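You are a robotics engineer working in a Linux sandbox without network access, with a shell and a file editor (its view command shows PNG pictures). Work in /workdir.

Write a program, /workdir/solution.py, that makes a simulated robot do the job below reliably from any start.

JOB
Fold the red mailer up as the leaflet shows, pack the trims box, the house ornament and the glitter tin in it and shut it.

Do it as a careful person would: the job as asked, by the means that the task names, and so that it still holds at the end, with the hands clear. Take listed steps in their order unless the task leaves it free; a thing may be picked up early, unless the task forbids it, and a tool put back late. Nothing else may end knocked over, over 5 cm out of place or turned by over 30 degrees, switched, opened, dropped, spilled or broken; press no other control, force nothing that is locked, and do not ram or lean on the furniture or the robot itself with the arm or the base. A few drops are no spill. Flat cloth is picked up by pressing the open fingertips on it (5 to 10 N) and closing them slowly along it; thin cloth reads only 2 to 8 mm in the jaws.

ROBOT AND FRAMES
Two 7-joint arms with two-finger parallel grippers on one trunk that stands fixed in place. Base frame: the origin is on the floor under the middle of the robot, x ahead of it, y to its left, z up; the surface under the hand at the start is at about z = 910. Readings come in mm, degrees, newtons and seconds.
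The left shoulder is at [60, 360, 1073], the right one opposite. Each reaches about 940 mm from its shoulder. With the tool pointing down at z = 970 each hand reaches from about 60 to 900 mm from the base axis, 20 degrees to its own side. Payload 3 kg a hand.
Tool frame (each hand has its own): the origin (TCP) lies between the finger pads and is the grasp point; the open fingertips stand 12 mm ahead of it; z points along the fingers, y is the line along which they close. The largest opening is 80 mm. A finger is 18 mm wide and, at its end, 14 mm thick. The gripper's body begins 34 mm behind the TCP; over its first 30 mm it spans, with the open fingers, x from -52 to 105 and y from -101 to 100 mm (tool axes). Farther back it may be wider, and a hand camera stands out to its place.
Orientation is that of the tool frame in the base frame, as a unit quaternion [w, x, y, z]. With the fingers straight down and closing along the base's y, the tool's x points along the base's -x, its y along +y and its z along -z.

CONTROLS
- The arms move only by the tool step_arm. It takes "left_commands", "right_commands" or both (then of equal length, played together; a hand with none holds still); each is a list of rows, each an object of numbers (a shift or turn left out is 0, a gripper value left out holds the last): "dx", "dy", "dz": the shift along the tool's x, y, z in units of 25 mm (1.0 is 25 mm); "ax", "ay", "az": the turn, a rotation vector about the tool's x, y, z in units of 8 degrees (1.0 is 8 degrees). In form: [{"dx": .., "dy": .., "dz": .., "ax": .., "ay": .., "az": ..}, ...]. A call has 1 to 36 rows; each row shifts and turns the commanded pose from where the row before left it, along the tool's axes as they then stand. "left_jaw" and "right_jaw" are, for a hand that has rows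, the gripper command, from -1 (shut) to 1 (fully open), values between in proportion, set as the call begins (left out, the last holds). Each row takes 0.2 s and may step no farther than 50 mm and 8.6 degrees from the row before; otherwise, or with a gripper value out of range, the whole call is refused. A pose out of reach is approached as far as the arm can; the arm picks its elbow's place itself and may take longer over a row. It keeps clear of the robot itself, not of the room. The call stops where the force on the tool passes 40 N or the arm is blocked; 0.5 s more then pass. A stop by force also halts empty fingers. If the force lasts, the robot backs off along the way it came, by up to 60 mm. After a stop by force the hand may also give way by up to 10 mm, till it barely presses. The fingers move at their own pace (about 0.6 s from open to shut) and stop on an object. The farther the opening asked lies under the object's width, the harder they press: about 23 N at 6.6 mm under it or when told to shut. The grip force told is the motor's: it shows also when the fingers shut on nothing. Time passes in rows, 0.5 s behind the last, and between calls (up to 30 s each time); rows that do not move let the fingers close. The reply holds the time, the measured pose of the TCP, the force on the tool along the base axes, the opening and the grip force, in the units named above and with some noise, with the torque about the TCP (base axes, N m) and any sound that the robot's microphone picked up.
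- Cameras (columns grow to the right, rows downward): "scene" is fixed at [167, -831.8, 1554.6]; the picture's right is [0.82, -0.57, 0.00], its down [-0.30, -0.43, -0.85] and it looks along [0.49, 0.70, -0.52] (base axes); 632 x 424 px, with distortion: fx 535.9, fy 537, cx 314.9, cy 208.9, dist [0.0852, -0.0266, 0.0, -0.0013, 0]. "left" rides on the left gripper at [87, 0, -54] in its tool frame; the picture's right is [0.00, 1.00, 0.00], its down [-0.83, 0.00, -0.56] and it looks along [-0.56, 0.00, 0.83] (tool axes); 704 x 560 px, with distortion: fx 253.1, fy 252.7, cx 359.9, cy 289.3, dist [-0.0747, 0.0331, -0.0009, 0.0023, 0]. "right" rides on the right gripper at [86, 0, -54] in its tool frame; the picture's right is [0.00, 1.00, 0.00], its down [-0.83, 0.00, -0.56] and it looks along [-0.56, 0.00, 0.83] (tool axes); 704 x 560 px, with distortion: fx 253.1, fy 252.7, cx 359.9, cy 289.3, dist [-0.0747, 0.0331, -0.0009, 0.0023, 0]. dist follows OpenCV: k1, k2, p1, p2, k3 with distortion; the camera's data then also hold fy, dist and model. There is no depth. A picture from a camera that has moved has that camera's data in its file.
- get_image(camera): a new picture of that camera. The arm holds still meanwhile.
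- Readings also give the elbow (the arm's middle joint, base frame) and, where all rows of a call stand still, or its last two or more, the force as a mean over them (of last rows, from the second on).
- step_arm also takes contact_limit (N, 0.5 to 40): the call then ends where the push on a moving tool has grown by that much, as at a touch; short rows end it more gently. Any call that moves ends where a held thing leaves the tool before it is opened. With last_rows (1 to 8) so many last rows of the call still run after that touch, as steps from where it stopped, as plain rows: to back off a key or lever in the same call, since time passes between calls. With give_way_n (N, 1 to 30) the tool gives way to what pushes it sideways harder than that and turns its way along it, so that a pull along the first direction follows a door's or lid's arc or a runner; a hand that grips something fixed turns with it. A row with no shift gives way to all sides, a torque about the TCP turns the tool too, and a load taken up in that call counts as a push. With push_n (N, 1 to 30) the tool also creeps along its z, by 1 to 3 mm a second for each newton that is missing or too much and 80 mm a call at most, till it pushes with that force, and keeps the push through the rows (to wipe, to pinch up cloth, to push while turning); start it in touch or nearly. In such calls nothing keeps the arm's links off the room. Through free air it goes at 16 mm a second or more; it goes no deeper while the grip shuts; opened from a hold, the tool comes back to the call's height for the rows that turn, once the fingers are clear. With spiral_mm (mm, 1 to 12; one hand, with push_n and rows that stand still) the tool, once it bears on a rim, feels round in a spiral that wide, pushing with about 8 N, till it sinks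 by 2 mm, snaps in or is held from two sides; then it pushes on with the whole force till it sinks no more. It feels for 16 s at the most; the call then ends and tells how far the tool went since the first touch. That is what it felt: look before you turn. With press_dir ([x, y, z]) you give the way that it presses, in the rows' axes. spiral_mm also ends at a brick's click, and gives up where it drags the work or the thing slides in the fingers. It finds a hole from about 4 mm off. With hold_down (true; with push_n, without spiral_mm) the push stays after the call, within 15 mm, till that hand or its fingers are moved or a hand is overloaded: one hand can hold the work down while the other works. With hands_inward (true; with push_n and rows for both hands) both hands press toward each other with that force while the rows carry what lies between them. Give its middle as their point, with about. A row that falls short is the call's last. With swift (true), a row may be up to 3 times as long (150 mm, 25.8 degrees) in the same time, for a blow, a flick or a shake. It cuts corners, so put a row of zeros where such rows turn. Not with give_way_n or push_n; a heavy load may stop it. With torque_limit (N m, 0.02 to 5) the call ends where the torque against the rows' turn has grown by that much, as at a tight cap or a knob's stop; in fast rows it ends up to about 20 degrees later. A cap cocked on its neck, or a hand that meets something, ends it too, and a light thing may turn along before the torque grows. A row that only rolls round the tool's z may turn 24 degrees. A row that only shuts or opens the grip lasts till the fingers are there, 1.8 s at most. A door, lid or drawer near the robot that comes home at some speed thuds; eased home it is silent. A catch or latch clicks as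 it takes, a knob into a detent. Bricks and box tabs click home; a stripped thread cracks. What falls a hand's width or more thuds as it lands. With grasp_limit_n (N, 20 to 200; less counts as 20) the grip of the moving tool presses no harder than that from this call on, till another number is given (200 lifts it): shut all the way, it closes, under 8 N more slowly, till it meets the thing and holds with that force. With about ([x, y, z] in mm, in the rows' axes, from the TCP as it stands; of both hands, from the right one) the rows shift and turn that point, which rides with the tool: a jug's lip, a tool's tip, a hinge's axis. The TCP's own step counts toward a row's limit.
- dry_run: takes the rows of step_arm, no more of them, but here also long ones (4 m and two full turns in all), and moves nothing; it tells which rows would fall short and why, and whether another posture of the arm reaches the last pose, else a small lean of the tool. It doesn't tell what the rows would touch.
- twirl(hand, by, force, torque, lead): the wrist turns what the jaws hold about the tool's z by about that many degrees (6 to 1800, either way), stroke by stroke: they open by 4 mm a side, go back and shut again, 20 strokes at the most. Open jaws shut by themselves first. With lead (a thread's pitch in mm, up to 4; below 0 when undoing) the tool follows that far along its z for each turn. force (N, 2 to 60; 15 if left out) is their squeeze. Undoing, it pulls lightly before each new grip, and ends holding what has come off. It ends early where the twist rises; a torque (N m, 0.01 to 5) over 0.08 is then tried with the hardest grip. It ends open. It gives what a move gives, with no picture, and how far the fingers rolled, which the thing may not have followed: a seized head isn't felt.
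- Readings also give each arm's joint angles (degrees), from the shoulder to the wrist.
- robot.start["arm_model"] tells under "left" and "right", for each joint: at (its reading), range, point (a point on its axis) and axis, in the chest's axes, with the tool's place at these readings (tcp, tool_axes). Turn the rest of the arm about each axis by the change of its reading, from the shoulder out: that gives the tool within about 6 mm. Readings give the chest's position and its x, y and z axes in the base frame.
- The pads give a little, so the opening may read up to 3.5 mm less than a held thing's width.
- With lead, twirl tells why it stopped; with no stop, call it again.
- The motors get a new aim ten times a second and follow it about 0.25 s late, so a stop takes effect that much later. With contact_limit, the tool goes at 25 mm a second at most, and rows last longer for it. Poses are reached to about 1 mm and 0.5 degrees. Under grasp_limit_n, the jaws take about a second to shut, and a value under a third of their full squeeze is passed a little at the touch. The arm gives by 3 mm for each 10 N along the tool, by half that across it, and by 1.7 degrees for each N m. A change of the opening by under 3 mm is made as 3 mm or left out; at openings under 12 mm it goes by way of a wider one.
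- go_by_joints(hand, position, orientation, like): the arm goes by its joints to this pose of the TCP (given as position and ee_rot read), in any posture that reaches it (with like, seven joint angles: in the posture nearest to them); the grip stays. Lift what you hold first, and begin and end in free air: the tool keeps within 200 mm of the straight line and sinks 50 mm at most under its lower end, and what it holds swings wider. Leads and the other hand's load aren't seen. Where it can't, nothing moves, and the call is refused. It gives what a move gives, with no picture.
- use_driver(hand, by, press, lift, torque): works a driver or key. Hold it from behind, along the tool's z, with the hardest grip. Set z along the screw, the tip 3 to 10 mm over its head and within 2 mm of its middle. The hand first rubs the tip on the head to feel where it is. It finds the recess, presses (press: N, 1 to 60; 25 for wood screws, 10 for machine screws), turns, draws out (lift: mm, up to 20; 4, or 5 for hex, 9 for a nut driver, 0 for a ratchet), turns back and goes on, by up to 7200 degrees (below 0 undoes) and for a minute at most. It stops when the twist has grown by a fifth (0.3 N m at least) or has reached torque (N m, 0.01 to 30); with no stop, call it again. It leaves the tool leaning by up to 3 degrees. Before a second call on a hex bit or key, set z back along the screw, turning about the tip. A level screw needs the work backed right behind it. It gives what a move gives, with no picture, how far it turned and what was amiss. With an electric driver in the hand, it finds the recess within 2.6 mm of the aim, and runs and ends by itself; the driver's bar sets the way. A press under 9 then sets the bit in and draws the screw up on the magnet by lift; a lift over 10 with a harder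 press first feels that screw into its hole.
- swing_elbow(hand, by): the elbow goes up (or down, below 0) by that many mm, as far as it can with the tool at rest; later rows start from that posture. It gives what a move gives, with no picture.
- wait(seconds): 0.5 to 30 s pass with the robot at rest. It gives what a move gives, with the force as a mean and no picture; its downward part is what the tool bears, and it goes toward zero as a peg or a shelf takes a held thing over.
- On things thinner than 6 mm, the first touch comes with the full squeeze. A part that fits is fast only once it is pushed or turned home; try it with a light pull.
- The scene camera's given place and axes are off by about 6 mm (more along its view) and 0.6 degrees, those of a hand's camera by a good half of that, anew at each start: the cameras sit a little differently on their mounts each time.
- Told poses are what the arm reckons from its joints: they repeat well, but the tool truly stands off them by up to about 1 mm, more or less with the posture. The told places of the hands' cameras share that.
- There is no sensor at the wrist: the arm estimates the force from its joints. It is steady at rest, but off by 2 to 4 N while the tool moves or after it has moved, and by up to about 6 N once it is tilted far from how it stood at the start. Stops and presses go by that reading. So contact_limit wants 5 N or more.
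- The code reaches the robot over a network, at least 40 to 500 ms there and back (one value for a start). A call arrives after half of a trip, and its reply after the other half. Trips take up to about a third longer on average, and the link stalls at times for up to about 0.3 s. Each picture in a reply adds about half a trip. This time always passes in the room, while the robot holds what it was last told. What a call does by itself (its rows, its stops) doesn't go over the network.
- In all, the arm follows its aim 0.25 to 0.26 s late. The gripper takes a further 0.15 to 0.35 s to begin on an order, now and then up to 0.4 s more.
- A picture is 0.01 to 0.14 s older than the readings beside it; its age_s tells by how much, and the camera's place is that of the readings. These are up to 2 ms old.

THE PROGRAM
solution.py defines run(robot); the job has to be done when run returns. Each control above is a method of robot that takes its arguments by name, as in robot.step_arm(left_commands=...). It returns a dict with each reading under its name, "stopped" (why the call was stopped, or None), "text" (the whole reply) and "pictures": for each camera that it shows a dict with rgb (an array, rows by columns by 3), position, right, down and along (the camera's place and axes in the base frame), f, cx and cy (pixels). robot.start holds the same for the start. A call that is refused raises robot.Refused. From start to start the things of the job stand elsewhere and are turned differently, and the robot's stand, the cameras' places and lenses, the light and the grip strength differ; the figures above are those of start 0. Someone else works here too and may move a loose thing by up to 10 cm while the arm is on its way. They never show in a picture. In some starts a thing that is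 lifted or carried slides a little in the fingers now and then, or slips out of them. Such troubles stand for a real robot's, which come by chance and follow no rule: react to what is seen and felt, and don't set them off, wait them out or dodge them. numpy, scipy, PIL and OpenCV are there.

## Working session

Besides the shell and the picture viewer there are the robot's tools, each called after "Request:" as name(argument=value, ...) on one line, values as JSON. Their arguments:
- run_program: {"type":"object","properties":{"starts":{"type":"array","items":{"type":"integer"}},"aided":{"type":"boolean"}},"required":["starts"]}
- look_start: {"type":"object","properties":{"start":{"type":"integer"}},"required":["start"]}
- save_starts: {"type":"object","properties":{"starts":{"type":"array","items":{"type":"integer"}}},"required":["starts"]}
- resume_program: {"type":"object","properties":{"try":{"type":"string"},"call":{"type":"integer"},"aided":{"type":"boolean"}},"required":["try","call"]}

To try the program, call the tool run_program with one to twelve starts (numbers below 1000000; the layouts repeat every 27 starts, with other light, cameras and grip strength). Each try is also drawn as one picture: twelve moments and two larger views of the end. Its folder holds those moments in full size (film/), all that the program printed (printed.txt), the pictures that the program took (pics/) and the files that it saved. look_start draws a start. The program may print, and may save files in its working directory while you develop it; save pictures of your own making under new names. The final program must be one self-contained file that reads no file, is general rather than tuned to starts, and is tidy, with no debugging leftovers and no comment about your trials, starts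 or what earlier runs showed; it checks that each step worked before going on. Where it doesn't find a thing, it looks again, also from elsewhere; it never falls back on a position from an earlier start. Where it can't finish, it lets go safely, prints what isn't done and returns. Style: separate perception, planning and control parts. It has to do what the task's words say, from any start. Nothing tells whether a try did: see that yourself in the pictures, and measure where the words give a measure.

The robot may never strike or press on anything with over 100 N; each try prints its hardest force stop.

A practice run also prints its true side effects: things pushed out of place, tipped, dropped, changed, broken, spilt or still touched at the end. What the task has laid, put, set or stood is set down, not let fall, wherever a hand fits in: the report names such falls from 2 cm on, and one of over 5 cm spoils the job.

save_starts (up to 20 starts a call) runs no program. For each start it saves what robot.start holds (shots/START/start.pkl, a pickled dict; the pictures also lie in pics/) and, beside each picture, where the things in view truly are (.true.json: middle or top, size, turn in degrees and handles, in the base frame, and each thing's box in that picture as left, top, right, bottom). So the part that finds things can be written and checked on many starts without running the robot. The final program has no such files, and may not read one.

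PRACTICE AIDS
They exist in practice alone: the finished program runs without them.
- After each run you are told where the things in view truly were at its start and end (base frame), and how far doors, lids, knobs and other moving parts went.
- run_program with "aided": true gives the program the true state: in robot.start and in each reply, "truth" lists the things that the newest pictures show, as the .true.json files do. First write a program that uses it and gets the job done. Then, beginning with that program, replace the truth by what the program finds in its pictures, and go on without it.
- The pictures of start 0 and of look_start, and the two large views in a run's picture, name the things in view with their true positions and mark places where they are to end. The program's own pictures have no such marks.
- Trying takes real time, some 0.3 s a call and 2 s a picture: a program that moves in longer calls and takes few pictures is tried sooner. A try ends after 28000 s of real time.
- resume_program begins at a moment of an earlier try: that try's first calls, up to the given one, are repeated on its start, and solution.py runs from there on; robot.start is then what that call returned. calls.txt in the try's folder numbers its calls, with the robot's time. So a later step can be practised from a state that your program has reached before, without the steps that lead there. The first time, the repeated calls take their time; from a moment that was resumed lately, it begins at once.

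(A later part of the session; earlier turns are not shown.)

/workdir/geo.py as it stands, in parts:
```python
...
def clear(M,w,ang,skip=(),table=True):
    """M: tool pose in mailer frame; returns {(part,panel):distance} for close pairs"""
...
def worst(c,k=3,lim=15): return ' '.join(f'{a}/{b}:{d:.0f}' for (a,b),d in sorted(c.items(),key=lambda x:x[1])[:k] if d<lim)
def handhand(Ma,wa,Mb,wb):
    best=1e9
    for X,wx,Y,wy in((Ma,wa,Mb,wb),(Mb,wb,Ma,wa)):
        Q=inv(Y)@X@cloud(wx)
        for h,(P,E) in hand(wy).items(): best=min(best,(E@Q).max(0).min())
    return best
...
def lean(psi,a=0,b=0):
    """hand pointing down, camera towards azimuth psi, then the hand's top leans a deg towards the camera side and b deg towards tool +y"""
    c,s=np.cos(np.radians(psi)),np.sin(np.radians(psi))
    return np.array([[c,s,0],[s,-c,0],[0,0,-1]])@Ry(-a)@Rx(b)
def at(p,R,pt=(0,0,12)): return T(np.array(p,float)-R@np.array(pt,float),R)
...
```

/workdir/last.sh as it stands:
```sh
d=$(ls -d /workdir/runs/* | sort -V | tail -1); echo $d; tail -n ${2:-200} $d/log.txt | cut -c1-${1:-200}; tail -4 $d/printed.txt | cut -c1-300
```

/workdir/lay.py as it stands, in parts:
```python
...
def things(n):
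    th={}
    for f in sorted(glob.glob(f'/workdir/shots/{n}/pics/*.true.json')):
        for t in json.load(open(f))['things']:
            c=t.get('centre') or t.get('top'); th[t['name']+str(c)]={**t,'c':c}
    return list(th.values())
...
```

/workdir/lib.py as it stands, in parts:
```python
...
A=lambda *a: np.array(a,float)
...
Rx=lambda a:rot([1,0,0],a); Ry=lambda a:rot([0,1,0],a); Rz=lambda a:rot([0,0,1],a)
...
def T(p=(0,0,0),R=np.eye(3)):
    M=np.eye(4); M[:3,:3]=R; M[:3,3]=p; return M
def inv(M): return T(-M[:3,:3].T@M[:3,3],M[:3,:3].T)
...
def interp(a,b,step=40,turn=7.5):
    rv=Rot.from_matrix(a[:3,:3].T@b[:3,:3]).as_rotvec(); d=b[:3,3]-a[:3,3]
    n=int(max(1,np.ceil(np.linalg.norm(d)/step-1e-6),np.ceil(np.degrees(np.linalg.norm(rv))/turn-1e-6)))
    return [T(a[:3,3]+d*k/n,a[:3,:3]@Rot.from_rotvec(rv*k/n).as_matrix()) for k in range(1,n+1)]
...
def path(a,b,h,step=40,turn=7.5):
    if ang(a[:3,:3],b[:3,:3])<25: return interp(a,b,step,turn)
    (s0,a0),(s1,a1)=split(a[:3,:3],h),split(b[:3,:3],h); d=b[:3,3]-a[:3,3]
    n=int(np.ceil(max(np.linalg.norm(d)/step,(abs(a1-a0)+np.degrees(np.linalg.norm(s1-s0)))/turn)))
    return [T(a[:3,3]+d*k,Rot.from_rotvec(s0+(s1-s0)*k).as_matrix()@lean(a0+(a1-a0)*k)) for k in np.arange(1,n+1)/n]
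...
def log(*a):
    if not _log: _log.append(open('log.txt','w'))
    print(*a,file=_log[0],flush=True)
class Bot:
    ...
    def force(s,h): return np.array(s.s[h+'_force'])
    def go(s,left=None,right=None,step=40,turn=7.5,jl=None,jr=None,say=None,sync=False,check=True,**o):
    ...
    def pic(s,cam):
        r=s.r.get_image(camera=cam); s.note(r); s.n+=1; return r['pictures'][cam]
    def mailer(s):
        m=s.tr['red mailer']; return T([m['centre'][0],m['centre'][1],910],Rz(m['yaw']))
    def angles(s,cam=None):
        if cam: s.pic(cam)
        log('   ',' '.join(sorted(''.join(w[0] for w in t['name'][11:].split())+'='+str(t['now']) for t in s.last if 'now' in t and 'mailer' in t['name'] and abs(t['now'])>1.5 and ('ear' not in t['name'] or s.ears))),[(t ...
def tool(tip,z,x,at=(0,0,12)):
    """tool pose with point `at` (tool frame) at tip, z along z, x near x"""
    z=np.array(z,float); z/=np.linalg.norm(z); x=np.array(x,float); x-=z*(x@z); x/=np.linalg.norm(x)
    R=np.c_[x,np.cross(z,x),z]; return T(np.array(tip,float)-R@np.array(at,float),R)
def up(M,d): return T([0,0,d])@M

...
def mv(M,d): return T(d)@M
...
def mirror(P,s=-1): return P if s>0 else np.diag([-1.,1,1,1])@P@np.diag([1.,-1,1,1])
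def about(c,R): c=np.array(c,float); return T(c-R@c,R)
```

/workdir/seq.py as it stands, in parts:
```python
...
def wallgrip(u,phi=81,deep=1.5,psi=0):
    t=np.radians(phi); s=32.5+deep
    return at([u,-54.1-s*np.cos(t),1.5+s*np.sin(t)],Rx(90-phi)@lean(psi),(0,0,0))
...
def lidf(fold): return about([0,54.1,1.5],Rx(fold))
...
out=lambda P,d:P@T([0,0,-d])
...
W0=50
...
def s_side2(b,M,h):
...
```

View /workdir/runs/074_start2/film.png

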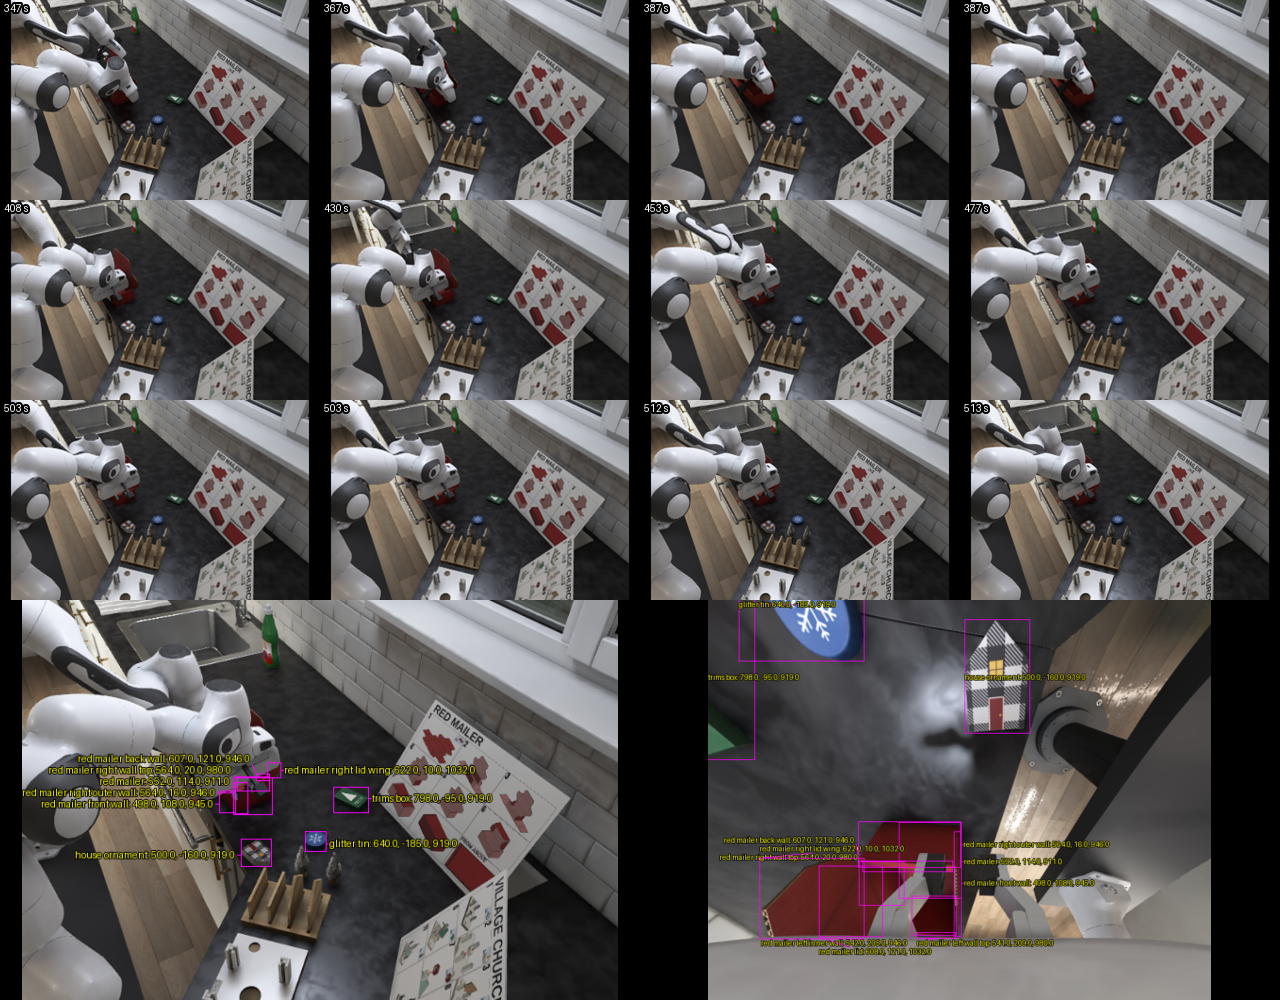

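```bash
cd /workdir
cat > t7.py <<'E'
from seq import *; import geo
from geo import clear,worst,handhand
def side(phi,w=W0):
    lam=np.interp(phi,[0,55,130,180,200],[55,40,40,10,0]); R=lean(-90,np.interp(phi,[70,110],[0,20]),-lam); v=np.interp(phi,[70,110],[0,-10]); c,s=np.cos(np.radians(phi)),np.sin(np.radians(phi))
    if phi<=90: return at([98.3+122*c+1.5*s,v,1.5+122*s-1.5*c],R,(np.interp(phi,[70,90],[0,9]),w/2+14,12))
    k=np.interp(phi,[90,180],[0,1]); d=np.interp(phi,[90,125,150,180,240],[52,48,35,31,45]); e=np.interp(phi+lam,[165,185],[14,0])
    return at([98.3-4*k+d*c+1.5*s,v,69.4+d*s-1.5*c],R,(9,w/2+e,12))
import seq
for f in (seq.side,side):
  for t in (60,80,90,100,110,120,130,140,152,164,180,200,220,236):
    ang=dict(fw=87.5,bw=89,rfe=90,rbe=90,row=min(t,90),rwt=np.clip((t-90)*.87,0,98),rlw=0); ang['riw']=max(0,t-90-ang['rwt'])
    print(t,worst({k:v for k,v in clear(f(t),50,ang).items() if k[1] not in('riw','rwt')},4,25))
E
python3 t7.py
```

```text
60 
80 box/rlw:21
90 box/rlw:9
100 box/rlw:3
110 box/rlw:2 f-/row:22
120 box/rlw:1 f-/row:16 f-/rfe:22 f-/rbe:23
130 box/rlw:0 f-/row:10 f-/rbe:16 f-/rfe:17
140 box/rlw:3 f-/row:10 f-/rbe:14 f-/rfe:15
152 box/rlw:8 f-/row:10 box/l:13 f-/rbe:13
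164 f-/row:9 box/rlw:11 f-/rbe:12 f-/rfe:12
180 f-/row:11 f-b/row:13 f-/rfe:14 f-/rbe:14
200 f-b/row:10 f-/row:10 f-b/rfe:13 f-/rbe:14
220 f-b/row:12 body/row:12 f-/row:13 body/rfe:14
236 body/row:3 body/rfe:6 box/rlw:16 box/l:16
60 
80 box/rlw:25
90 box/rlw:17
100 box/rlw:13
110 box/rlw:11 f-/row:22 f+/row:24
120 box/rlw:9 f-/row:16 f-/rfe:23
130 box/rlw:8 f-/row:10 f-/rfe:17 f-/rbe:21
140 f-/row:10 box/rlw:10 f-/rfe:14 f-/rbe:18
152 f-/row:10 box/rlw:13 f-/rfe:13 f-/rbe:16
164 f-/row:9 f-/rfe:12 f-b/row:13 f-/rbe:14
180 f-/row:11 f-b/row:13 f-/rbe:14 f-/rfe:14
200 f-b/row:10 f-/row:10 f-b/rfe:13 f-/rbe:14
220 body/row:11 f-b/row:12 f-/row:13 body/rfe:13
236 body/row:2 body/rfe:4 f-b/row:17 f-/row:19
```

```bash
cd /workdir; cat lay.py; python3 - <<'E'
from lay import things
import numpy as np
for n in range(27):
    t=things(n)
    g=lambda k:t[k] if isinstance(t,dict) else [x for x in t if x['name']==k][0]
    try:
        m=g('red mailer'); s=f"{n:2d} M({m['centre'][0]:.0f},{m['centre'][1]:.0f},{m['yaw']:.0f})"
    except Exception as e: s=f'{n} ?'
    try: s+=f" edge {g('blue window gable')['centre'][0]-79:.0f}"
    except: s+=' edge ?'
    for k in('trims box','house ornament','glitter tin','snowy tree'):
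        try:
            x=g(k); x=x[0] if isinstance(x,list) else x; s+=f"  {k[:5]}({x['centre'][0]:.0f},{x['centre'][1]:.0f},{x['yaw']:.0f})"
        except Exception as e: s+=f'  {k[:5]} ?'
    print(s)
E
```

```text
import json,glob,numpy as np,cv2
from geo import PAN
def things(n):
    th={}
    for f in sorted(glob.glob(f'/workdir/shots/{n}/pics/*.true.json')):
        for t in json.load(open(f))['things']:
            c=t.get('centre') or t.get('top'); th[t['name']+str(c)]={**t,'c':c}
    return list(th.values())
if __name__=='__main__':
    for t in things(15):
        if 'mailer ' not in t['name']: print({a:b for a,b in t.items() if a not in('box','c')})
    ims=[]
    for n in range(27):
        im=np.full((250,330,3),255,np.uint8); pr=lambda P:np.c_[(560-np.array(P)[:,1])*.29,(1150-np.array(P)[:,0])*.29].astype(np.int32)
        for t in things(n):
            a=np.radians(t.get('yaw',0)); R=np.array([[np.cos(a),np.sin(a)],[-np.sin(a),np.cos(a)]])
            if t['name']=='red mailer':
                for v in PAN.values(): cv2.polylines(im,[pr(np.array(v[3])@R+t['c'][:2])],True,(0,0,220))
                yaw=t['yaw']
            elif 'mailer' not in t['name']:
                s=t['size']; P=np.array([(-1,-1),(1,-1),(1,1),(-1,1)])*np.array(s[:2])/2
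                col=(0,160,0) if t['name'] in('trims box','house ornament','glitter tin') else (200,0,0) if s[2]>25 else (0,0,0)
                cv2.polylines(im,[pr(P@R+t['c'][:2])],True,col)
                if 'blue window' in t['name']: e=t['c'][0]-79; cv2.polylines(im,[pr([(e,-600),(e,600)])],False,(128,128,128)); cv2.polylines(im,[pr([(e+600,-600),(e+600,600)])],False,(128,128,128))
        cv2.putText(im,f'{n} {yaw}',(2,12),0,.45,(0,0,0)); cv2.rectangle(im,(0,0),(329,249),(200,200,200)); ims.append(im)
    from mont import mont; mont(ims[:15],'view/a.png',5); mont(ims[15:],'view/b.png',4)
 0 M(593,109,-66) edge 402  trims(669,-227,82)  house(480,-78,-33)  glitt(473,-224,100)  snowy(568,-360,-90)
 1 M(615,42,-70) edge ?  trims(830,-233,9)  house(814,-134,-63)  glitt(602,-238,59)  snowy(615,-407,-90)
 2 M(630,126,-92) edge 452  trims(798,-95,25)  house(500,-160,-166)  glitt(640,-185,-36)  snowy(565,-257,-90)
 3 M(544,33,-87) edge 452  trims(801,-124,152)  house(611,-285,-99)  glitt(794,-245,31)  snowy(565,-357,-90)
 4 M(636,121,-96) edge 502  trims(799,-124,-98)  house(598,-211,-33)  glitt(725,-208,-158)  snowy(615,-307,-90)
 5 M(684,62,21) edge 452  trims(745,-137,99)  house(531,-139,-147)  glitt(637,-220,6)  snowy(565,-307,-90)
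 6 M(607,73,34) edge 452  trims(734,-160,-176)  house(606,-186,161)  glitt(870,-53,12)  snowy(565,-307,-90)
 7 M(662,98,-70) edge ?  trims(624,-204,-88)  house(511,-281,54)  glitt(800,-138,-178)  snowy(565,-357,-90)
 8 M(592,110,-81) edge 502  trims(813,-120,-32)  house(565,-229,170)  glitt(659,-187,65)  snowy(615,-307,-90)
 9 M(557,134,-87) edge 452  trims(806,-61,-106)  house(693,-179,176)  glitt(803,-163,-135)  snowy(565,-257,-90)
10 M(644,163,-100) edge 502  trims(775,-152,-19)  house(576,-144,-101)  glitt(680,-134,-9)  snowy(615,-257,-90)
11 M(644,201,-108) edge 452  trims(756,-109,145)  house(542,-161,-127)  glitt(477,35,-19)  snowy(565,-257,-90)
12 M(625,159,-101) edge 452  trims(663,-142,14)  house(536,-158,-80)  glitt(818,-93,151)  snowy(565,-257,-90)
13 M(665,127,-57) edge 502  trims(809,-215,-9)  house(586,-210,132)  glitt(722,-197,-149)  snowy(615,-307,-90)
14 M(617,52,-106) edge 452  trims(737,-217,-51)  house(526,-265,9)  glitt(631,-259,67)  snowy(565,-357,-90)
15 M(728,101,65) edge 552  trims(853,-226,-95)  house(662,-224,85)  glitt(771,-134,156)  snowy(665,-307,-90)
16 M(607,12,-52) edge ?  trims(613,-273,170)  house(515,-197,136)  glitt(749,-239,114)  snowy(515,-407,-90)
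17 M(667,75,-53) edge 402  trims(633,-287,147)  house(511,-226,91)  glitt(638,-145,-151)  snowy(515,-357,-90)
18 M(577,135,-74) edge 452  trims(751,-64,-100)  house(500,-110,30)  glitt(661,-161,-16)  snowy(565,-257,-90)
19 M(689,215,-141) edge 452  trims(748,-203,-134)  house(573,-214,-128)  glitt(601,-102,-153)  snowy(565,-307,-90)
20 M(583,140,-72) edge 452  trims(739,-169,-164)  house(503,-93,23)  glitt(610,-235,158)  snowy(565,-307,-90)
21 M(642,96,-112) edge 502  trims(776,-183,-64)  house(574,-223,-178)  glitt(656,-157,144)  snowy(615,-307,-90)
22 M(647,-16,2) edge ?  trims(730,-216,93)  house(531,-289,-9)  glitt(609,-327,-101)  snowy(565,-407,-90)
23 M(628,181,-97) edge 452  trims(765,-148,122)  house(514,-57,-169)  glitt(560,-164,8)  snowy(618,-310,-90)
24 M(682,165,37) edge 502  trims(817,-158,36)  house(577,-154,165)  glitt(672,-57,79)  snowy(615,-257,-90)
25 M(532,155,-90) edge 452  trims(792,-54,-21)  house(600,-149,-112)  glitt(696,-150,128)  snowy(565,-257,-90)
26 M(614,129,-149) edge ?  trims(603,-234,175)  house(493,-201,75)  glitt(701,-198,-92)  snowy(515,-357,-90)
```

```bash
cd /workdir; cat >> seq.py <<'E'
def side(phi,w=W0):
    lam=np.interp(phi,[0,55,130,180,200],[55,40,40,10,0]); R=lean(-90,np.interp(phi,[70,110],[0,18]),-lam); v=np.interp(phi,[65,100,150,200],[0,-18,-18,-7]); c,s=np.cos(np.radians(phi)),np.sin(np.radians(phi))
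    if phi<=90: return at([98.3+122*c+1.5*s,v,1.5+122*s-1.5*c],R,(np.interp(phi,[70,90],[0,9]),w/2+14,12))
    k=np.interp(phi,[90,180],[0,1]); d=np.interp(phi,[90,125,150,180,240],[52,48,35,31,45]); e=np.interp(phi+lam,[165,185],[14,0])
    return at([98.3-4*k+d*c+1.5*s,v,69.4+d*s-1.5*c],R,(9,w/2+e,12))
def s_lock(b,M,h):
    s=1 if h=='right' else -1; P=lambda X:M@mirror(X,s); go=lambda X,**k:b.go(**{h:X},**k); J=lambda w,h=h:{'j'+h[0]:w}; wd=lambda:b.s[h+'_gripper_width']
    X=lambda w,z=46:P(at([100.5-w/2,-3,z],lean(-90,9),(0,0,0)))
    go([X(14)]*3,**J(18),check=False); b.angles()
    for i in range(10):
        if i: go([X(11)]*2,**J(wd()+5),check=False)
        go([X(11)]*4,**J(7.5),check=False,say='pinch'); b.angles()
        if wd()<10.5: break
    for k in range(5):
        go([X(11,42)]*2,**J(14),check=False); go([X(11,42)]*4,**J(8.6),check=False,say='light'); b.angles()
        if wd()>9.9: continue
        z=34; done=False
        for i in range(8):
            go([X(11,z)]*3,check=False,say='press'); b.angles(); f=b.force(h)[2]
            if done and f>27: break
            done|='click' in b.s['text']
            z-=np.clip((30-f)/2.,-2,6)
        go([X(11,41)]*3,check=False,say='ease'); b.angles()
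        if done or 'click' in b.s['text']: return
    raise RuntimeError('no click')
def s_pack(b,M,name,slot,h='right'):
    t=b.tr[name]; c=A(*t['centre'][:2],910); W=t['size'][0]
    psi=185 if 'tin' in name else (t['yaw']+90-120)%180+120
    I=T(c,Rz(psi+90)); G=at([0,0,4 if slot else 8.5],lean(-90,7)); go=lambda X,**k:b.go(**{h:X},**k); J=lambda w:{'j'+h[0]:w}
    near=lambda X,z:mv(X,A(-.35*z*(c[0]>740),0,z))
    go([near(I@G,110),near(I@G,40)],**J(76),sync=True); b.pic(h); go([up(I@G,20),I@G],step=10); go([I@G]*4,**J(0),check=False,say='grip')
    go([up(I@G,10),near(I@G,110)],step=20,say='lift')
    N=about([29*slot,0,3],Ry(-20*slot))@T([(29+W/2)*slot,0,3.5]) if slot else T([0,0,20.5])
    X=M@N@G; U=M[:3,0]*slot
    go([mv(X,A(0,0,110)-U*12)]); b.pic(h); go([mv(X,A(0,0,12)-U*8),up(X,2),X],step=12,say='down')
    go([X]*3,**J(W+7),check=False); go([mv(X,A(0,0,25)-U*6),mv(X,A(0,0,110)-U*12)],step=15); b.angles(h)
    log(name,[(inv(b.mailer())@[*x['centre'],1],x['yaw'],x['tilt']) for x in b.last if x['name']==name])
def lidframe(l=0,w=89): return lidf(w)@about([0,122.1,1.5],Rx(l))
def poke(p,n,R,y=(40,54)):
    """fingertip (tool y range) resting on a surface point p with outward normal n"""
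    C=np.array([(x,k,12) for x in(-9,9) for k in y]); c=C.mean(0); d=-((C-c)@R.T@n).min()
    return at(p+n*d,R,c)
def wingpush(e):
    F=lidframe(np.interp(e,[0,15,60,110,170],[0,4,2,-3,-9]),np.interp(e,[60,120],[89.5,87.5]))@about([86.7,0,1.5],Ry(-e))
    return poke((F@[86.7+np.interp(e,[0,90],[42,36]),122.1+56,0,1])[:3],-F[:3,2],lean(-90,np.interp(e,[0,140],[0,40]),-18))
def s_wing(b,M,h):
    s=1 if h=='right' else -1; P=lambda X:M@mirror(X,s); go=lambda X,**k:b.go(**{h:X},**k); J=lambda w:{'j'+h[0]:w}
    X=mv(wingpush(0),A(0,12,0))
    go([P(mv(X,A(50,-50,60))),P(mv(X,A(45,0,20))),P(X)],**J(80),sync=True); b.angles(h)
    go([P(wingpush(e)) for e in np.r_[0:100:6]]); b.angles()
    go([P(wingpush(e)) for e in np.r_[102:175:4]],say='174'); b.angles()
    go([P(wingpush(e)) for e in np.r_[168:70:-8]]+[P(mv(wingpush(72),A(30,-20,20)))]); b.angles(h)
def toppress(t=14): return tool([96.5,0,70.9],[-np.cos(np.radians(t)),0,-np.sin(np.radians(t))],[0,0,1],(-9,0,12))
def tuckframe(l,t,w=89): return lidframe(l,w)@about([0,226,1.5],Rx(t))
def tuckgrip(l,t,lead=0,u=35): return tuckframe(l,t)@about([0,270,1.5],Rx(lead))@tool([u,270,1.5],[0,-1,0],[1,0,0],(0,0,0))
def straddle(l,t,d1=42,d2=42,u=20):
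    """rear fingertip on the lid, front fingertip on the tuck flap"""
    a=(lidframe(l)@[u,226-d1,0,1])[:3]; c=(tuckframe(l,t)@[u,226+d2,0,1])[:3]; w=np.linalg.norm(c-a); y=(c-a)/w
    return at((a+c)/2,np.c_[[1,0,0],y,np.cross([1,0,0],y)]),w
def lidpush(l,d,tilt,w=80,u=20): return at((lidframe(l)@[u,226-d,0,1])[:3],Rx(tilt)@lean(0),(0,-w/2,12))
def s_tuck(b,M,h):
    s=1 if h=='right' else -1; P=lambda X:M@mirror(X,s); go=lambda X,**k:b.go(**{h:X},**k); J=lambda w:{'j'+h[0]:w}
    X=tuckgrip(0,0,15)
    go([P(mv(out(X,50),A(30,-40,10))),P(out(X,50))],**J(50),sync=True); b.angles(h); go(P(X),step=15); go([P(tuckgrip(0,6,9))]*4,**J(5.5),check=False,say='fork'); b.angles()
    go([P(tuckgrip(-9*t/94,t,np.interp(t,[6,30],[9,0]))) for t in np.linspace(6,94,19)[1:]],say='94'); b.angles()
    go([P(tuckgrip(-9*(t-45)/49,t)) for t in np.linspace(94,45,9)[1:]]); go([b.cmd[h]]*3,**J(30),check=False); go(out(b.cmd[h],45)); b.angles(h)
def s_shut(b,M,h):
    s=1 if h=='right' else -1; P=lambda X:M@mirror(X,s); go=lambda X,**k:b.go(**{h:X},**k); J=lambda w:{'j'+h[0]:w}
    L=lambda l:lidpush(l,np.interp(l,[0,45],[6,40]),np.interp(l,[0,45],[-8,-22]))
    go([P(mv(L(-6),A(0,-30,70))),P(up(L(-6),60)),P(L(-6))],**J(80),sync=True); b.angles(h)
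    for l0 in(0,15,30): go([P(L(l)) for l in np.r_[l0:l0+16:3]],say=str(l0+15)); b.angles()
    for t in(50,70,90,104,113):
        X,w=straddle(45,t); go([P(X)]*3,**J(w),say='tuck %d'%t,check=False); b.angles()
    for l0 in(45,55): go([P(straddle(l,113)[0]) for l in np.r_[l0+2:l0+11:2]],say=str(l0+10)); b.angles()
    b.pic(h); a=np.degrees(np.arcsin(X[1,2]))+20
    go([P(lidpush(65,42,a-8,w+14))]*2,**J(w+14),check=False); b.angles()
    go([P(lidpush(l,42,np.interp(l,[65,80],[a-8,-12]),w+14)) for l in np.r_[67:95:2]],say='shut'); b.angles()
    go([b.cmd[h]]*20,check=False); b.angles(); go(up(b.cmd[h],90),step=10); b.angles(h)
E
cat > t7.py <<'E'
from seq import *; import geo
from geo import clear,worst,handhand
B=dict(fw=89,bw=89,rfe=90,rbe=90,row=90,rwt=90,riw=90,lfe=90,lbe=90,low=90,lwt=90,liw=90)
print('pack')
for slot in(1,0):
    G=at([0,0,4 if slot else 8.5],lean(-90,7)); N=about([29*slot,0,3],Ry(-20*slot))@T([(29+25)*slot,0,3.5]) if slot else T([0,0,20.5])
    print(slot,(N@G)[:3,3],worst(clear(N@G,57,B),7))
print('wing'); H=mirror(wallgrip(58,89)); H2=mirror(toppress())
for e in(0,20,40,60,90,120,150,174):
    ang=dict(B,rlw=e,l=np.interp(e,[0,15,60,110,170],[0,4,2,-3,-9]),bw=np.interp(e,[60,120],[89.5,87.5]))
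    print(e,wingpush(e)[:3,3],worst(clear(wingpush(e),80,ang),5),'hh %.0f %.0f'%(handhand(wingpush(e),80,H,3),handhand(wingpush(e),80,H2,60)))
B.update(rlw=90,llw=90)
print('top',[worst(clear(toppress(),60,dict(B,l=l)),5) for l in(0,45,90)])
print('tuck')
for t in(0,30,60,94): print(t,worst(clear(tuckgrip(-9*t/94,t),5.5,dict(B,l=-9*t/94,tf=t)),7),handhand(tuckgrip(-9*t/94,t),5.5,H2,60))
L=lambda l:lidpush(l,np.interp(l,[0,45],[6,40]),np.interp(l,[0,45],[-8,-22]))
for l in(-6,0,10,20,30,45): print('lid',l,L(l)[:3,3],worst(clear(L(l),80,dict(B,l=max(l,0),tf=47)),5))
for l,t in((45,50),(45,70),(45,90),(45,113),(55,113),(60,113),(65,113)):
    X,w=straddle(l,t); print(l,t,'w %.0f tilt %.0f'%(w,np.degrees(np.arcsin(X[1,2]))),X[:3,3],worst(clear(X,w,dict(B,l=l,tf=t)),5),(tuckframe(l,t)@[0,287,1.5,1])[:3],handhand(X,w,H2,60).round())
for l in(65,75,85,94): print(l,worst(clear(lidpush(l,42,np.interp(l,[65,80],[24,-12]),60),60,dict(B,l=l,tf=180-l)),5))
E
python3 t7.py
```

```text
pack
1 [46.9 -1.5 27. ] f+/base:-2 f-/riw:-1 f+/table:0 f-/rfe:2 f-/rbe:2 f-b/riw:3 f-b/rwt:3
0 [ 0.  -1.5 40.9] body/rwt:1 body/lwt:1 body/riw:1 body/liw:1 body/row:1 body/low:1 body/rfe:6
wing
0 [177.1  65.7 122.3] f+b/rlw:-1 f+/rlw:-0 body/tf:6 body/l:12 hh 92 149
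20 [177.5  49.5 122.2] f+/rlw:0 f+b/rlw:0 body/tf:6 body/l:12 hh 88 141
40 [173.5  37.5 121.8] f+/rlw:0 f+b/rlw:0 body/tf:5 body/l:14 hh 80 139
60 [164.4  27.2 121.8] f+/rlw:0 f+b/rlw:1 hh 71 132
90 [143.3  23.7 124.2] f+/rlw:-0 f+b/rlw:5 hh 59 115
120 [125.7  29.2 126.6] f+/rlw:0 f+b/rlw:8 hh 49 102
150 [108.2  43.3 126.5] f+/rlw:1 f+/l:10 f+b/rlw:11 hh 38 91
174 [100.1  58.7 124.3] f+/rlw:0 f+/l:2 f+b/rlw:10 f+b/l:11 box/tf:12 hh 31 88
top ['f+/rwt:0 f-/rwt:0 f+/row:0 f-/row:0 f-/rfe:2', 'f+/rwt:0 f-/rwt:0 f+/row:0 f-/row:0 f-/rfe:2', 'f+/rwt:0 f-/rwt:0 f+/row:0 f-/row:0 f-/rfe:2']
tuck
0 f+b/tf:1 f-b/tf:1 f+/tf:1 f-/tf:1 112.31594453859466
30 f-b/tf:1 f+b/tf:1 f-/tf:1 f+/tf:1 112.02310291600548
60 f-b/tf:1 f+b/tf:1 f-/tf:1 f+/tf:1 88.03938402738333
94 f-b/tf:1 f+b/tf:1 f-/tf:1 f+/tf:1 75.14540587920595
lid -6 [ 20.   30.8 183.9] body/tf:3 f-/l:9 f-/tf:11 f-b/tf:12 f-b/l:13
lid 0 [ 20.   20.6 184.8] f-/l:0 f-/tf:1 body/tf:3 f-b/tf:7 f-b/l:13
lid 10 [ 20.    5.7 178.4] f-/l:-0 f-/tf:5 f-b/l:6 f-b/tf:6 body/tf:9
lid 20 [ 20.   -6.1 169.7] f-/l:0 f+/tf:6 f+b/tf:6 f-b/l:8 f-b/tf:11
lid 30 [ 20.  -14.5 159.4] f+/tf:-4 f-/l:-0 f+b/tf:3 f-b/l:9
lid 45 [ 20.  -20.6 142.6] f-/l:0 f+/tf:1 f-b/l:14
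45 50 w 77 tilt -21 [ 20.  -18.5 140.1] f+/tf:-0 f-/l:0 f-b/l:13 f+b/tf:14 [  0.  -77.7 140. ] 69.0
45 70 w 71 tilt -11 [ 20.  -19.  133.6] f+/tf:-0 f-/l:0 f+b/tf:11 f-b/l:12 [  0.  -72.6 119.4] 69.0
45 90 w 62 tilt -1 [ 20.  -17.2 127.6] f+/tf:-0 f-/l:0 f+b/tf:9 f-b/l:10 [  0.  -60.8 101.9] 69.0
45 113 w 49 tilt 11 [ 20.  -12.8 122.4] f+/tf:-0 f-/l:0 f+b/tf:7 f-b/l:8 body/l:10 [  0.  -40.7  88.1] 69.0
55 113 w 49 tilt 21 [ 20.  -21.  109.8] f+/tf:-0 f-/l:0 f+b/tf:7 f-b/l:8 body/l:10 [  0.  -42.5  71.1] 60.0
60 113 w 49 tilt 26 [ 20.  -24.2 103. ] f+/tf:-0 f-/l:0 f+/fw:5 f+b/tf:7 f-b/l:8 [  0.  -42.3  62.6] 60.0
65 113 w 49 tilt 30 [ 20.  -26.8  95.9] f+/fw:-1 f+/tf:-0 f-/l:0 f+b/tf:7 f-b/l:8 [  0.  -41.3  54.1] 51.0
65 f-/l:0 f+/fw:3 f-b/l:9 f+/tf:11 body/tf:13
75 f-/l:-0
85 f-/l:-1
94 f-/l:-3 f+/fw:11 f-b/l:14
```

```bash
cd /workdir; python3 - <<'E'
s=open('seq.py').read()
s=s.replace("G=at([0,0,4 if slot else 8.5],lean(-90,7))","G=at([0,0,8],lean(-90,7))")
s=s.replace("go([X]*3,**J(W+7),check=False); go([mv(X,A(0,0,25)-U*6)","go([X,X,mv(X,-U*1.5),mv(X,-U*1.5)],**J(W+6),check=False); go([mv(X,A(0,0,25)-U*6)")
i=s.rindex('def s_shut')
s=s[:i]+'''def s_shut(b,M,h):
    s=1 if h=='right' else -1; P=lambda X:M@mirror(X,s); go=lambda X,**k:b.go(**{h:X},**k); J=lambda w:{'j'+h[0]:w}
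    L=lambda l:lidpush(l,np.interp(l,[0,50],[7,14]),np.interp(l,[0,30,50],[-8,-8,-20]))
    go([P(mv(L(-6),A(0,-30,70))),P(up(L(-6),60)),P(L(-6))],**J(80),sync=True); b.angles(h)
    for l0 in(0,17,34): go([P(L(l)) for l in np.linspace(l0,l0+16,6)],say=str(l0+16)); b.angles()
    go(P(lidpush(50,44,-22)),step=10); b.angles()
    for t in(52,72,90,103,112):
        X,w=straddle(50,t,44,35); go([P(X)]*3,**J(w),say='tuck %d'%t,check=False); b.angles()
    for l0 in(50,58): go([P(straddle(l,112,44,35)[0]) for l in np.r_[l0+2:l0+9:2]],say=str(l0+8)); b.angles()
    b.pic(h); a=np.degrees(np.arcsin(X[1,2]))+16
    go([P(lidpush(66,44,a-10,w+14))]*2,**J(w+14),check=False); b.angles()
    go([P(lidpush(l,44,np.interp(l,[66,82],[a-10,-5]),w+14)) for l in np.r_[68:95:2]],say='shut'); b.angles()
    go([b.cmd[h]]*20,check=False); b.angles(); go(up(b.cmd[h],90),step=10); b.angles(h)
'''
open('seq.py','w').write(s)
E
cat > solution.py <<'E'
import sys; sys.path.insert(0,'/workdir')
from seq import *
def run(robot):
    b=Bot(robot); b.ears=False; M=T([543,115.5,910],Rz(-82))
    s_side2(b,M,'left'); M=b.mailer(); b.go(left=M@at([-300,-20,160],lean(-90))); log('== pack',b.n)
    b.go(right=at([620,-120,1080],lean(180))); b.pic('right'); b.pic('scene')
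    for name,slot in(('trims box',-1),('house ornament',1),('glitter tin',0)):
        s_pack(b,M,name,slot); M=b.mailer()
    log('== wings',b.n)
E
python3 mock.py /workdir/runs/073_start2/st022.pkl 2>&1 | tail -5; ls runs/073_start2/st02*
```

```text
ok 61 calls
runs/073_start2/st020.pkl
runs/073_start2/st022.pkl
runs/073_start2/st025.pkl
runs/073_start2/st026.pkl
runs/073_start2/st029.pkl
```

Request:
resume_program(try="073_start2", call=229, aided=true)

```text
start 2: the program crashed; ended at 542 s after 90 calls; force stops 1, the hardest at 51 N; side effects: gift trims is still touched; picture: runs/075_start2/film.png
truly, at the start (base frame, mm): red mailer middle [630.0, 126.0, 911.0], turned -92.0 degrees; trims box middle [798.0, -95.0, 919.0], turned 25.0 degrees; red mailer inside top [634.0, 126.0, 913.0], turned -92.0 degrees; house ornament middle [500.0, -160.0, 919.0], turned -166.0 degrees; glitter tin middle [640.0, -185.0, 919.0], turned -36.0 degrees; red door gable middle [502.0, -350.0, 975.0], turned -135.0 degrees; window wall middle [442.0, -290.0, 949.0], turned -135.0 degrees; window wall middle [472.0, -320.0, 949.0], turned -135.0 degrees; snowy tree middle [565.0, -257.0, 957.0], turned -90.0 degrees; blue window gable middle [531.0, -380.0, 975.0], turned -135.0 degrees; red mailer left front ear middle [546.0, 248.0, 911.0], turned to -0.0 degrees (shut 90.0, open 0.0); red mailer front wall middle [542.0, 129.0, 911.0], turned to 0.0 degrees (shut 90.0, open 0.0); snowy tree middle [618.0, -310.0, 957.0], turned -90.0 degrees; red mailer left outer wall middle [633.0, 259.0, 911.0], turned to -0.0 degrees (shut 90.0, open 0.0); wall holder middle [487.0, -335.0, 919.0], turned -135.0 degrees; red mailer left wall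 top middle [634.0, 296.0, 911.0], turned to 0.0 degrees (shut 90.0, open 0.0)
truly, at the end (base frame, mm): red mailer middle [562.0, 316.0, 911.0], turned -127.0 degrees; trims box middle [558.0, 153.0, 1006.0], turned -83.0 degrees; red mailer inside top [565.0, 314.0, 913.0], turned -127.0 degrees; house ornament middle [500.0, -160.0, 919.0], turned -167.0 degrees; glitter tin middle [640.0, -185.0, 919.0], turned -36.0 degrees; red mailer right lid wing middle [537.0, 194.0, 1032.0], turned to 1.5 degrees (shut 90.0, open 0.0); red mailer right wall top middle [504.0, 241.0, 980.0], turned to 82.1 degrees (shut 90.0, open 0.0); red mailer right outer wall middle [502.0, 238.0, 946.0], turned to 89.6 degrees (shut 90.0, open 0.0); red mailer right inner wall middle [506.0, 244.0, 947.0], turned to 97.3 degrees (shut 90.0, open 0.0); red mailer lid middle [605.0, 283.0, 1032.0], turned to -0.3 degrees (shut 90.0, open 0.0); red mailer front wall middle [518.0, 349.0, 945.0], turned to 89.5 degrees (shut 90.0, open 0.0); red mailer left lid wing middle [636.0, 364.0, 1032.0], turned to 98.1 degrees (shut 90.0, open 0.0); red mailer left wall top middle [619.0, 392.0, 980.0], turned to 89.1 degrees (shut 90.0, open 0.0); red mailer back wall middle [605.0, 283.0, 946.0], turned to 89.7 degrees (shut 90.0, open 0.0); red mailer left front ear middle [595.0, 410.0, 944.0], turned to 89.5 degrees (shut 90.0, open 0.0); red mailer tuck flap middle [606.0, 283.0, 1115.0], turned to 0.6 degrees (shut 90.0, open 0.0)
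truly, parts that move: red mailer left front ear turns from 90 (shut) to 0 (open) degrees: -0 at the start, -0 to 161.2 on the way, 89.5 at the end; red mailer front wall turns from 90 (shut) to 0 (open) degrees: 0 at the start, 0 to 89.5 on the way, 89.5 at the end; red mailer left outer wall turns from 90 (shut) to 0 (open) degrees: -0 at the start, -0 to 90.4 on the way, 89.6 at the end; red mailer left wall top turns from 90 (shut) to 0 (open) degrees: 0 at the start, 0 to 99.3 on the way, 89.1 at the end; red mailer right outer wall turns from 90 (shut) to 0 (open) degrees: 90.3 at the start, 88.9 to 90.3 on the way, 89.6 at the end; red mailer right wall top turns from 90 (shut) to 0 (open) degrees: 98.8 at the start, 68.8 to 98.8 on the way, 82.1 at the end; red mailer right inner wall turns from 90 (shut) to 0 (open) degrees: 52.9 at the start, 44.1 to 109.8 on the way, 97.3 at the end; red mailer right front ear turns from 90 (shut) to 0 (open) degrees: 89.9 at the start, 89.3 to 90 on the way, 89.5 at the end
Traceback (most recent call last):
  File "solution.py", line 8, in run
    s_pack(b,M,name,slot); M=b.mailer()
    ~~~~~~^^^^^^^^^^^^^^^
  File "/workdir/seq.py", line 360, in s_pack
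    go([mv(X,A(0,0,110)-U*12)]); b.pic(h); go([mv(X,A(0,0,12)-U*8),up(X,2),X],step=12,say='down')
                                           ~~^^^^^^^^^^^^^^^^^^^^^^^^^^^^^^^^^^^^^^^^^^^^^^^^^^^^
  File "/workdir/seq.py", line 354, in <lambda>
    I=T(c,Rz(psi+90)); G=at([0,0,8],lean(-90,7)); go=lambda X,**k:b.go(**{h:X},**k); J=lambda w:{'j'+h[0]:w}
                                                                  ~~~~^^^^^^^^^^^^^
  File "/workdir/lib.py", line 69, in go
    if s.s['stopped'] and 'contact_limit' not in o and 'held thing' not in s.s['stopped']: raise RuntimeError(s.s['stopped'])
                                                                                           ^^^^^^^^^^^^^^^^^^^^^^^^^^^^^^^^^^
RuntimeError: stopped in row 8 (right hand): the force on the tool passed its limit at 51 N (the readings are from after the stop); the commanded pose is now the measured one
```

```bash
cd /workdir; bash last.sh | cut -c1-190
```

```text
/workdir/runs/075_start2
#3 t=397.1 grip r p[495.7  50.1 945.3] e[-0.3 -0.2 -0.2] 0.2 F[1.2 1.4 0.9] w2.8 
    bw=91.1 fw=88.2 llw=11.6 riw=97.4 row=89.6 rwt=81.9 [([542.0, 115.0, 912.0], -82.0, 0)]
    bw=91.1 fw=88.2 llw=11.6 riw=97.4 row=89.6 rwt=81.9 [([542.0, 115.0, 912.0], -82.0, 0)]
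#9 t=408.0 162 l p[563.4 242.9 957.3] e[-0.2 -0.7  0.5] 0.4 F[-5.6  0.6 -1.6] w79.8 
    bw=89.7 fw=87.8 llw=9.2 riw=97.4 row=89.6 rwt=82.0 [([544.0, 114.0, 912.0], -83.0, 0)]
    bw=89.7 fw=87.9 llw=11.3 riw=97.4 row=89.6 rwt=82.0 [([542.0, 115.0, 912.0], -82.0, 0)]
    fw=87.9 llw=11.3 riw=97.4 row=89.6 rwt=82.0 [([543.0, 115.0, 912.0], -82.0, 0)]
#17 t=422.6 162 l p[490.4 229.4 954.7] e[ 0.1 -0.1  0.5] 0.3 F[-0.5  1.6 -1.2] w79.8 
    fw=87.9 llw=11.3 riw=97.4 row=89.6 rwt=82.0 [([542.0, 115.0, 912.0], -82.0, 0)]
    bw=89.7 fw=87.9 llw=11.3 riw=97.4 row=89.6 rwt=82.0 [([542.0, 115.0, 912.0], -82.0, 0)]
== raise 20
#24 t=434.3 roll r p[498.9  30.9 960.7] e[0.1 0.1 0.4] 0.2 F[-0.5  2.5  1.5] w2.8 
    bw=89.7 fw=87.9 riw=97.4 row=89.6 rwt=82.0 [([544.0, 105.0, 955.0], -82.0, 26)]
#27 t=437.3 under l p[ 509.7  349.1 1001.7] e[-0.4 -0.3 -0.5] 0.6 F[-1.7  1.5 -1.1] w49.9 
#29 t=441.7 unroll l p[ 516.9  301.8 1005. ] e[ 0.2 -0.7 -0.6] 0.5 F[-2.5  2.8  0. ] w49.9 r p[495.5  50.8 945.5] e[-0.5  0.5  0. ] 0.4 F[0.4 0.9 0.7] w2.8 
    fw=88.0 liw=6.4 llw=11.3 low=59.7 lwt=7.2 riw=97.4 row=89.6 rwt=82.0 [([542.0, 116.0, 912.0], -82.0, 0)]
#31 t=447.5 152 l p[522.5 211.2 998.8] e[1.2 0.6 1.4] 0.6 F[-1.8  3.3  2.9] w49.9 
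    fw=89.4 liw=12.6 llw=165.5 low=90.4 lwt=54.1 riw=97.3 row=89.6 rwt=82.0 [([540.0, 116.0, 913.0], -81.0, 1)]
#40 t=460.4 236 l p[527.9 206.8 957.7] e[ 0.  -0.9 -0.2] 0.4 F[-1.5 -0.3  2.5] w50.4 
    bw=87.8 fw=89.4 liw=52.1 llw=107.7 low=90.3 lwt=99.3 rwt=82.0 [([544.0, 112.0, 911.0], -82.0, 0)]
    bw=87.8 fw=89.4 liw=44.3 llw=128.7 low=89.7 lwt=98.4 rwt=82.0 [([543.0, 114.0, 911.0], -83.0, 0)]
    bw=87.8 fw=89.4 liw=55.3 llw=121.2 low=89.5 lwt=98.4 rwt=82.0 [([542.0, 115.0, 912.0], -84.0, 0)]
    bw=87.9 fw=89.4 liw=64.2 llw=122.6 low=89.2 lwt=97.6 rwt=82.0 [([540.0, 116.0, 911.0], -85.0, 0)]
#44 t=467.0 pinch l p[527.3 208.1 957.6] e[ 0.5 -1.1  1.6] 0.8 F[-2.4 -1.6  5.3] w19.8 
    bw=87.9 fw=89.4 liw=70.1 llw=122.3 low=89.2 lwt=93.2 rwt=82.0 [([540.0, 118.0, 911.0], -85.0, 0)]
#46 t=471.8 pinch l p[527.5 207.2 959. ] e[ 0.7 -2.   3. ] 1.9 F[-2.9  1.3  2.3] w14.5 
    bw=88.0 fw=89.4 liw=93.9 llw=113.7 low=89.2 lwt=76.8 rwt=82.0 [([543.0, 115.0, 912.0], -84.0, 0)]
#48 t=475.8 pinch l p[527.3 207.9 958.5] e[ 0.5 -1.3  2.5] 1.8 F[-2.3  1.3  2.3] w11.5 
    bw=88.1 fw=89.4 liw=104.9 llw=110.7 low=89.6 lwt=70.4 rwt=82.0 [([546.0, 115.0, 912.0], -83.0, 0)]
#50 t=479.4 pinch l p[527.2 207.6 958.5] e[ 0.4 -1.6  2.5] 1.2 F[-1.3  0.9 -1.2] w9.9 
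    bw=88.2 fw=89.4 liw=109.0 llw=110.1 low=89.9 lwt=69.4 rwt=82.0 [([548.0, 114.0, 911.0], -83.0, 0)]
#52 t=483.3 light l p[526.7 209.4 951.8] e[-0.1  0.2 -0.2] 0.4 F[-2.2  0.1 -0.2] w9.9 
    bw=88.2 fw=89.4 liw=109.8 llw=112.0 low=89.9 lwt=69.2 rwt=82.0 [([549.0, 116.0, 912.0], -82.0, 0)]
#53 t=484.8 press l p[526.9 209.3 951.6] e[0.1 0.1 7.6] 0.3 F[-7.5  2.7 18.2] w9.9 
    bw=88.2 fw=89.4 liw=109.8 llw=112.1 low=90.0 lwt=69.2 rwt=82.0 [([549.0, 116.0, 911.0], -82.0, 0)]
#54 t=486.3 press l p[527.  209.2 951.5] e[ 0.2  0.  13.4] 0.2 F[-9.1  4.5 31.9] w9.9 
    bw=88.2 fw=89.4 liw=109.7 llw=112.1 low=90.0 lwt=69.2 rwt=82.0 [([550.0, 116.0, 911.0], -82.0, 0)]
#55 t=487.8 press l p[527.1 209.2 951.5] e[ 0.3  0.  12.5] 0.2 F[-8.4  4.2 29.7] w9.9 
    bw=88.2 fw=89.4 liw=109.7 llw=112.0 low=90.0 lwt=69.3 rwt=82.0 [([550.0, 116.0, 911.0], -82.0, 0)]
#56 t=489.5 press l p[527.2 209.2 951.5] e[ 0.4  0.  12.6] 0.2 F[-8.   4.  29.7] w9.9 
    bw=88.2 fw=89.4 liw=109.7 llw=112.0 low=90.0 lwt=69.3 rwt=82.0 [([550.0, 116.0, 911.0], -82.0, 0)]
#57 t=491.0 press l p[527.5 209.1 951.4] e[ 0.7 -0.1 12.6] 0.4 F[-7.7  3.9 29.7] w9.9 
    bw=88.2 fw=89.4 liw=109.7 llw=112.0 low=90.0 lwt=69.3 rwt=82.0 [([550.0, 116.0, 911.0], -82.0, 0)]
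#58 t=492.6 press l p[527.6 209.  951.4] e[ 0.8 -0.2 12.8] 0.4 F[-7.5  4.1 29.6] w9.9 
    bw=88.2 fw=89.4 liw=109.7 llw=112.0 low=89.9 lwt=69.3 rwt=82.0 [([550.0, 116.0, 911.0], -82.0, 0)]
#59 t=494.2 press l p[527.6 209.  951.4] e[ 0.8 -0.2 13. ] 0.4 F[-9.1  4.4 32. ] w9.9 
    bw=88.2 fw=89.4 liw=109.7 llw=111.9 low=90.0 lwt=69.3 rwt=82.0 [([550.0, 116.0, 911.0], -82.0, 0)]
#60 t=495.8 press l p[527.7 208.9 951.4] e[ 0.9 -0.3 12. ] 0.4 F[-8.4  4.2 29.6] w9.9 
    bw=88.2 fw=89.4 liw=109.7 llw=111.9 low=90.0 lwt=69.3 rwt=82.0 [([550.0, 116.0, 911.0], -83.0, 0)]
#61 t=497.3 ease l p[527.4 209.1 951.6] e[ 0.6 -0.1  0.6] 0.6 F[-0.1  0.3  3.3] w9.9 
    bw=88.2 fw=89.4 liw=109.8 llw=112.0 low=89.9 lwt=69.2 rwt=82.0 [([550.0, 116.0, 912.0], -82.0, 0)]
#63 t=501.0 light l p[526.8 209.2 951.7] e[-0.   0.  -0.3] 0.4 F[-0.3 -0.3 -0.4] w9.4 
    bw=88.2 fw=89.4 liw=109.2 llw=110.6 low=90.0 lwt=70.8 rwt=82.0 [([550.0, 116.0, 912.0], -83.0, 0)]
#64 t=502.6 press l p[527.  208.8 950.5] e[ 0.2 -0.4  6.5] 0.2 F[-6.6  0.7 14.2] w9.7  heard: click, click
    bw=88.3 fw=89.4 liw=99.3 llw=111.3 low=90.0 lwt=81.0 rwt=82.0 [([551.0, 116.0, 911.0], -82.0, 0)]
#65 t=504.2 press l p[527.1 209.2 949.2] e[ 0.3  0.  11.2] 0.3 F[-6.6  2.7 26.9] w9.7 
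    bw=88.7 fw=89.4 liw=90.6 llw=111.7 low=89.7 lwt=89.8 rwt=82.0 [([551.0, 116.0, 911.0], -82.0, 0)]
#66 t=505.7 press l p[527.2 209.2 949.1] e[ 0.4  0.  12.6] 0.3 F[-7.1  2.8 29.4] w9.7 
    bw=88.7 fw=89.4 liw=90.3 llw=111.7 low=89.8 lwt=90.1 rwt=82.0 [([551.0, 116.0, 911.0], -82.0, 0)]
#67 t=507.3 ease l p[526.9 209.  949.9] e[ 0.1 -0.2 -1.1] 0.5 F[-2.1  0.9 -0.3] w9.4 
    bw=88.9 fw=89.4 liw=90.2 llw=112.0 low=89.6 lwt=90.2 rwt=82.0 [([551.0, 116.0, 912.0], -82.0, 0)]
    bw=89.1 fw=89.5 liw=90.2 llw=100.1 low=89.6 lwt=89.2 rwt=82.1 [([553.0, 114.0, 911.0], -83.0, 0)]
== pack 73
#83 t=530.5 grip r p[798.7 -97.  930.5] e[ 0.1 -0.7  0.6] 0.4 F[-0.9  1.5  0.3] w48.3 
#85 t=533.4 lift r p[ 760.4  -96.8 1039.7] e[ 0.3 -0.5 -0.2] 0.4 F[0.1 0.5 0.1] w48.3 
#90 t=541.6 down r p[ 553.2  149.8 1015.1] e[ 7.2 -9.2 74.4] 5.7 F[-0.6  4.8  1. ] w48.3 STOP stopped in row 8 (right hand): the force on the tool passed its limit at 51 N (the readings are 
  File "/workdir/lib.py", line 69, in go
    if s.s['stopped'] and 'contact_limit' not in o and 'held thing' not in s.s['stopped']: raise RuntimeError(s.s['stopped'])
                                                                                           ^^^^^^^^^^^^^^^^^^^^^^^^^^^^^^^^^^
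RuntimeError: stopped in row 8 (right hand): the force on the tool passed its limit at 51 N (the readings are from after the stop); the commanded pose is now the measured one
```

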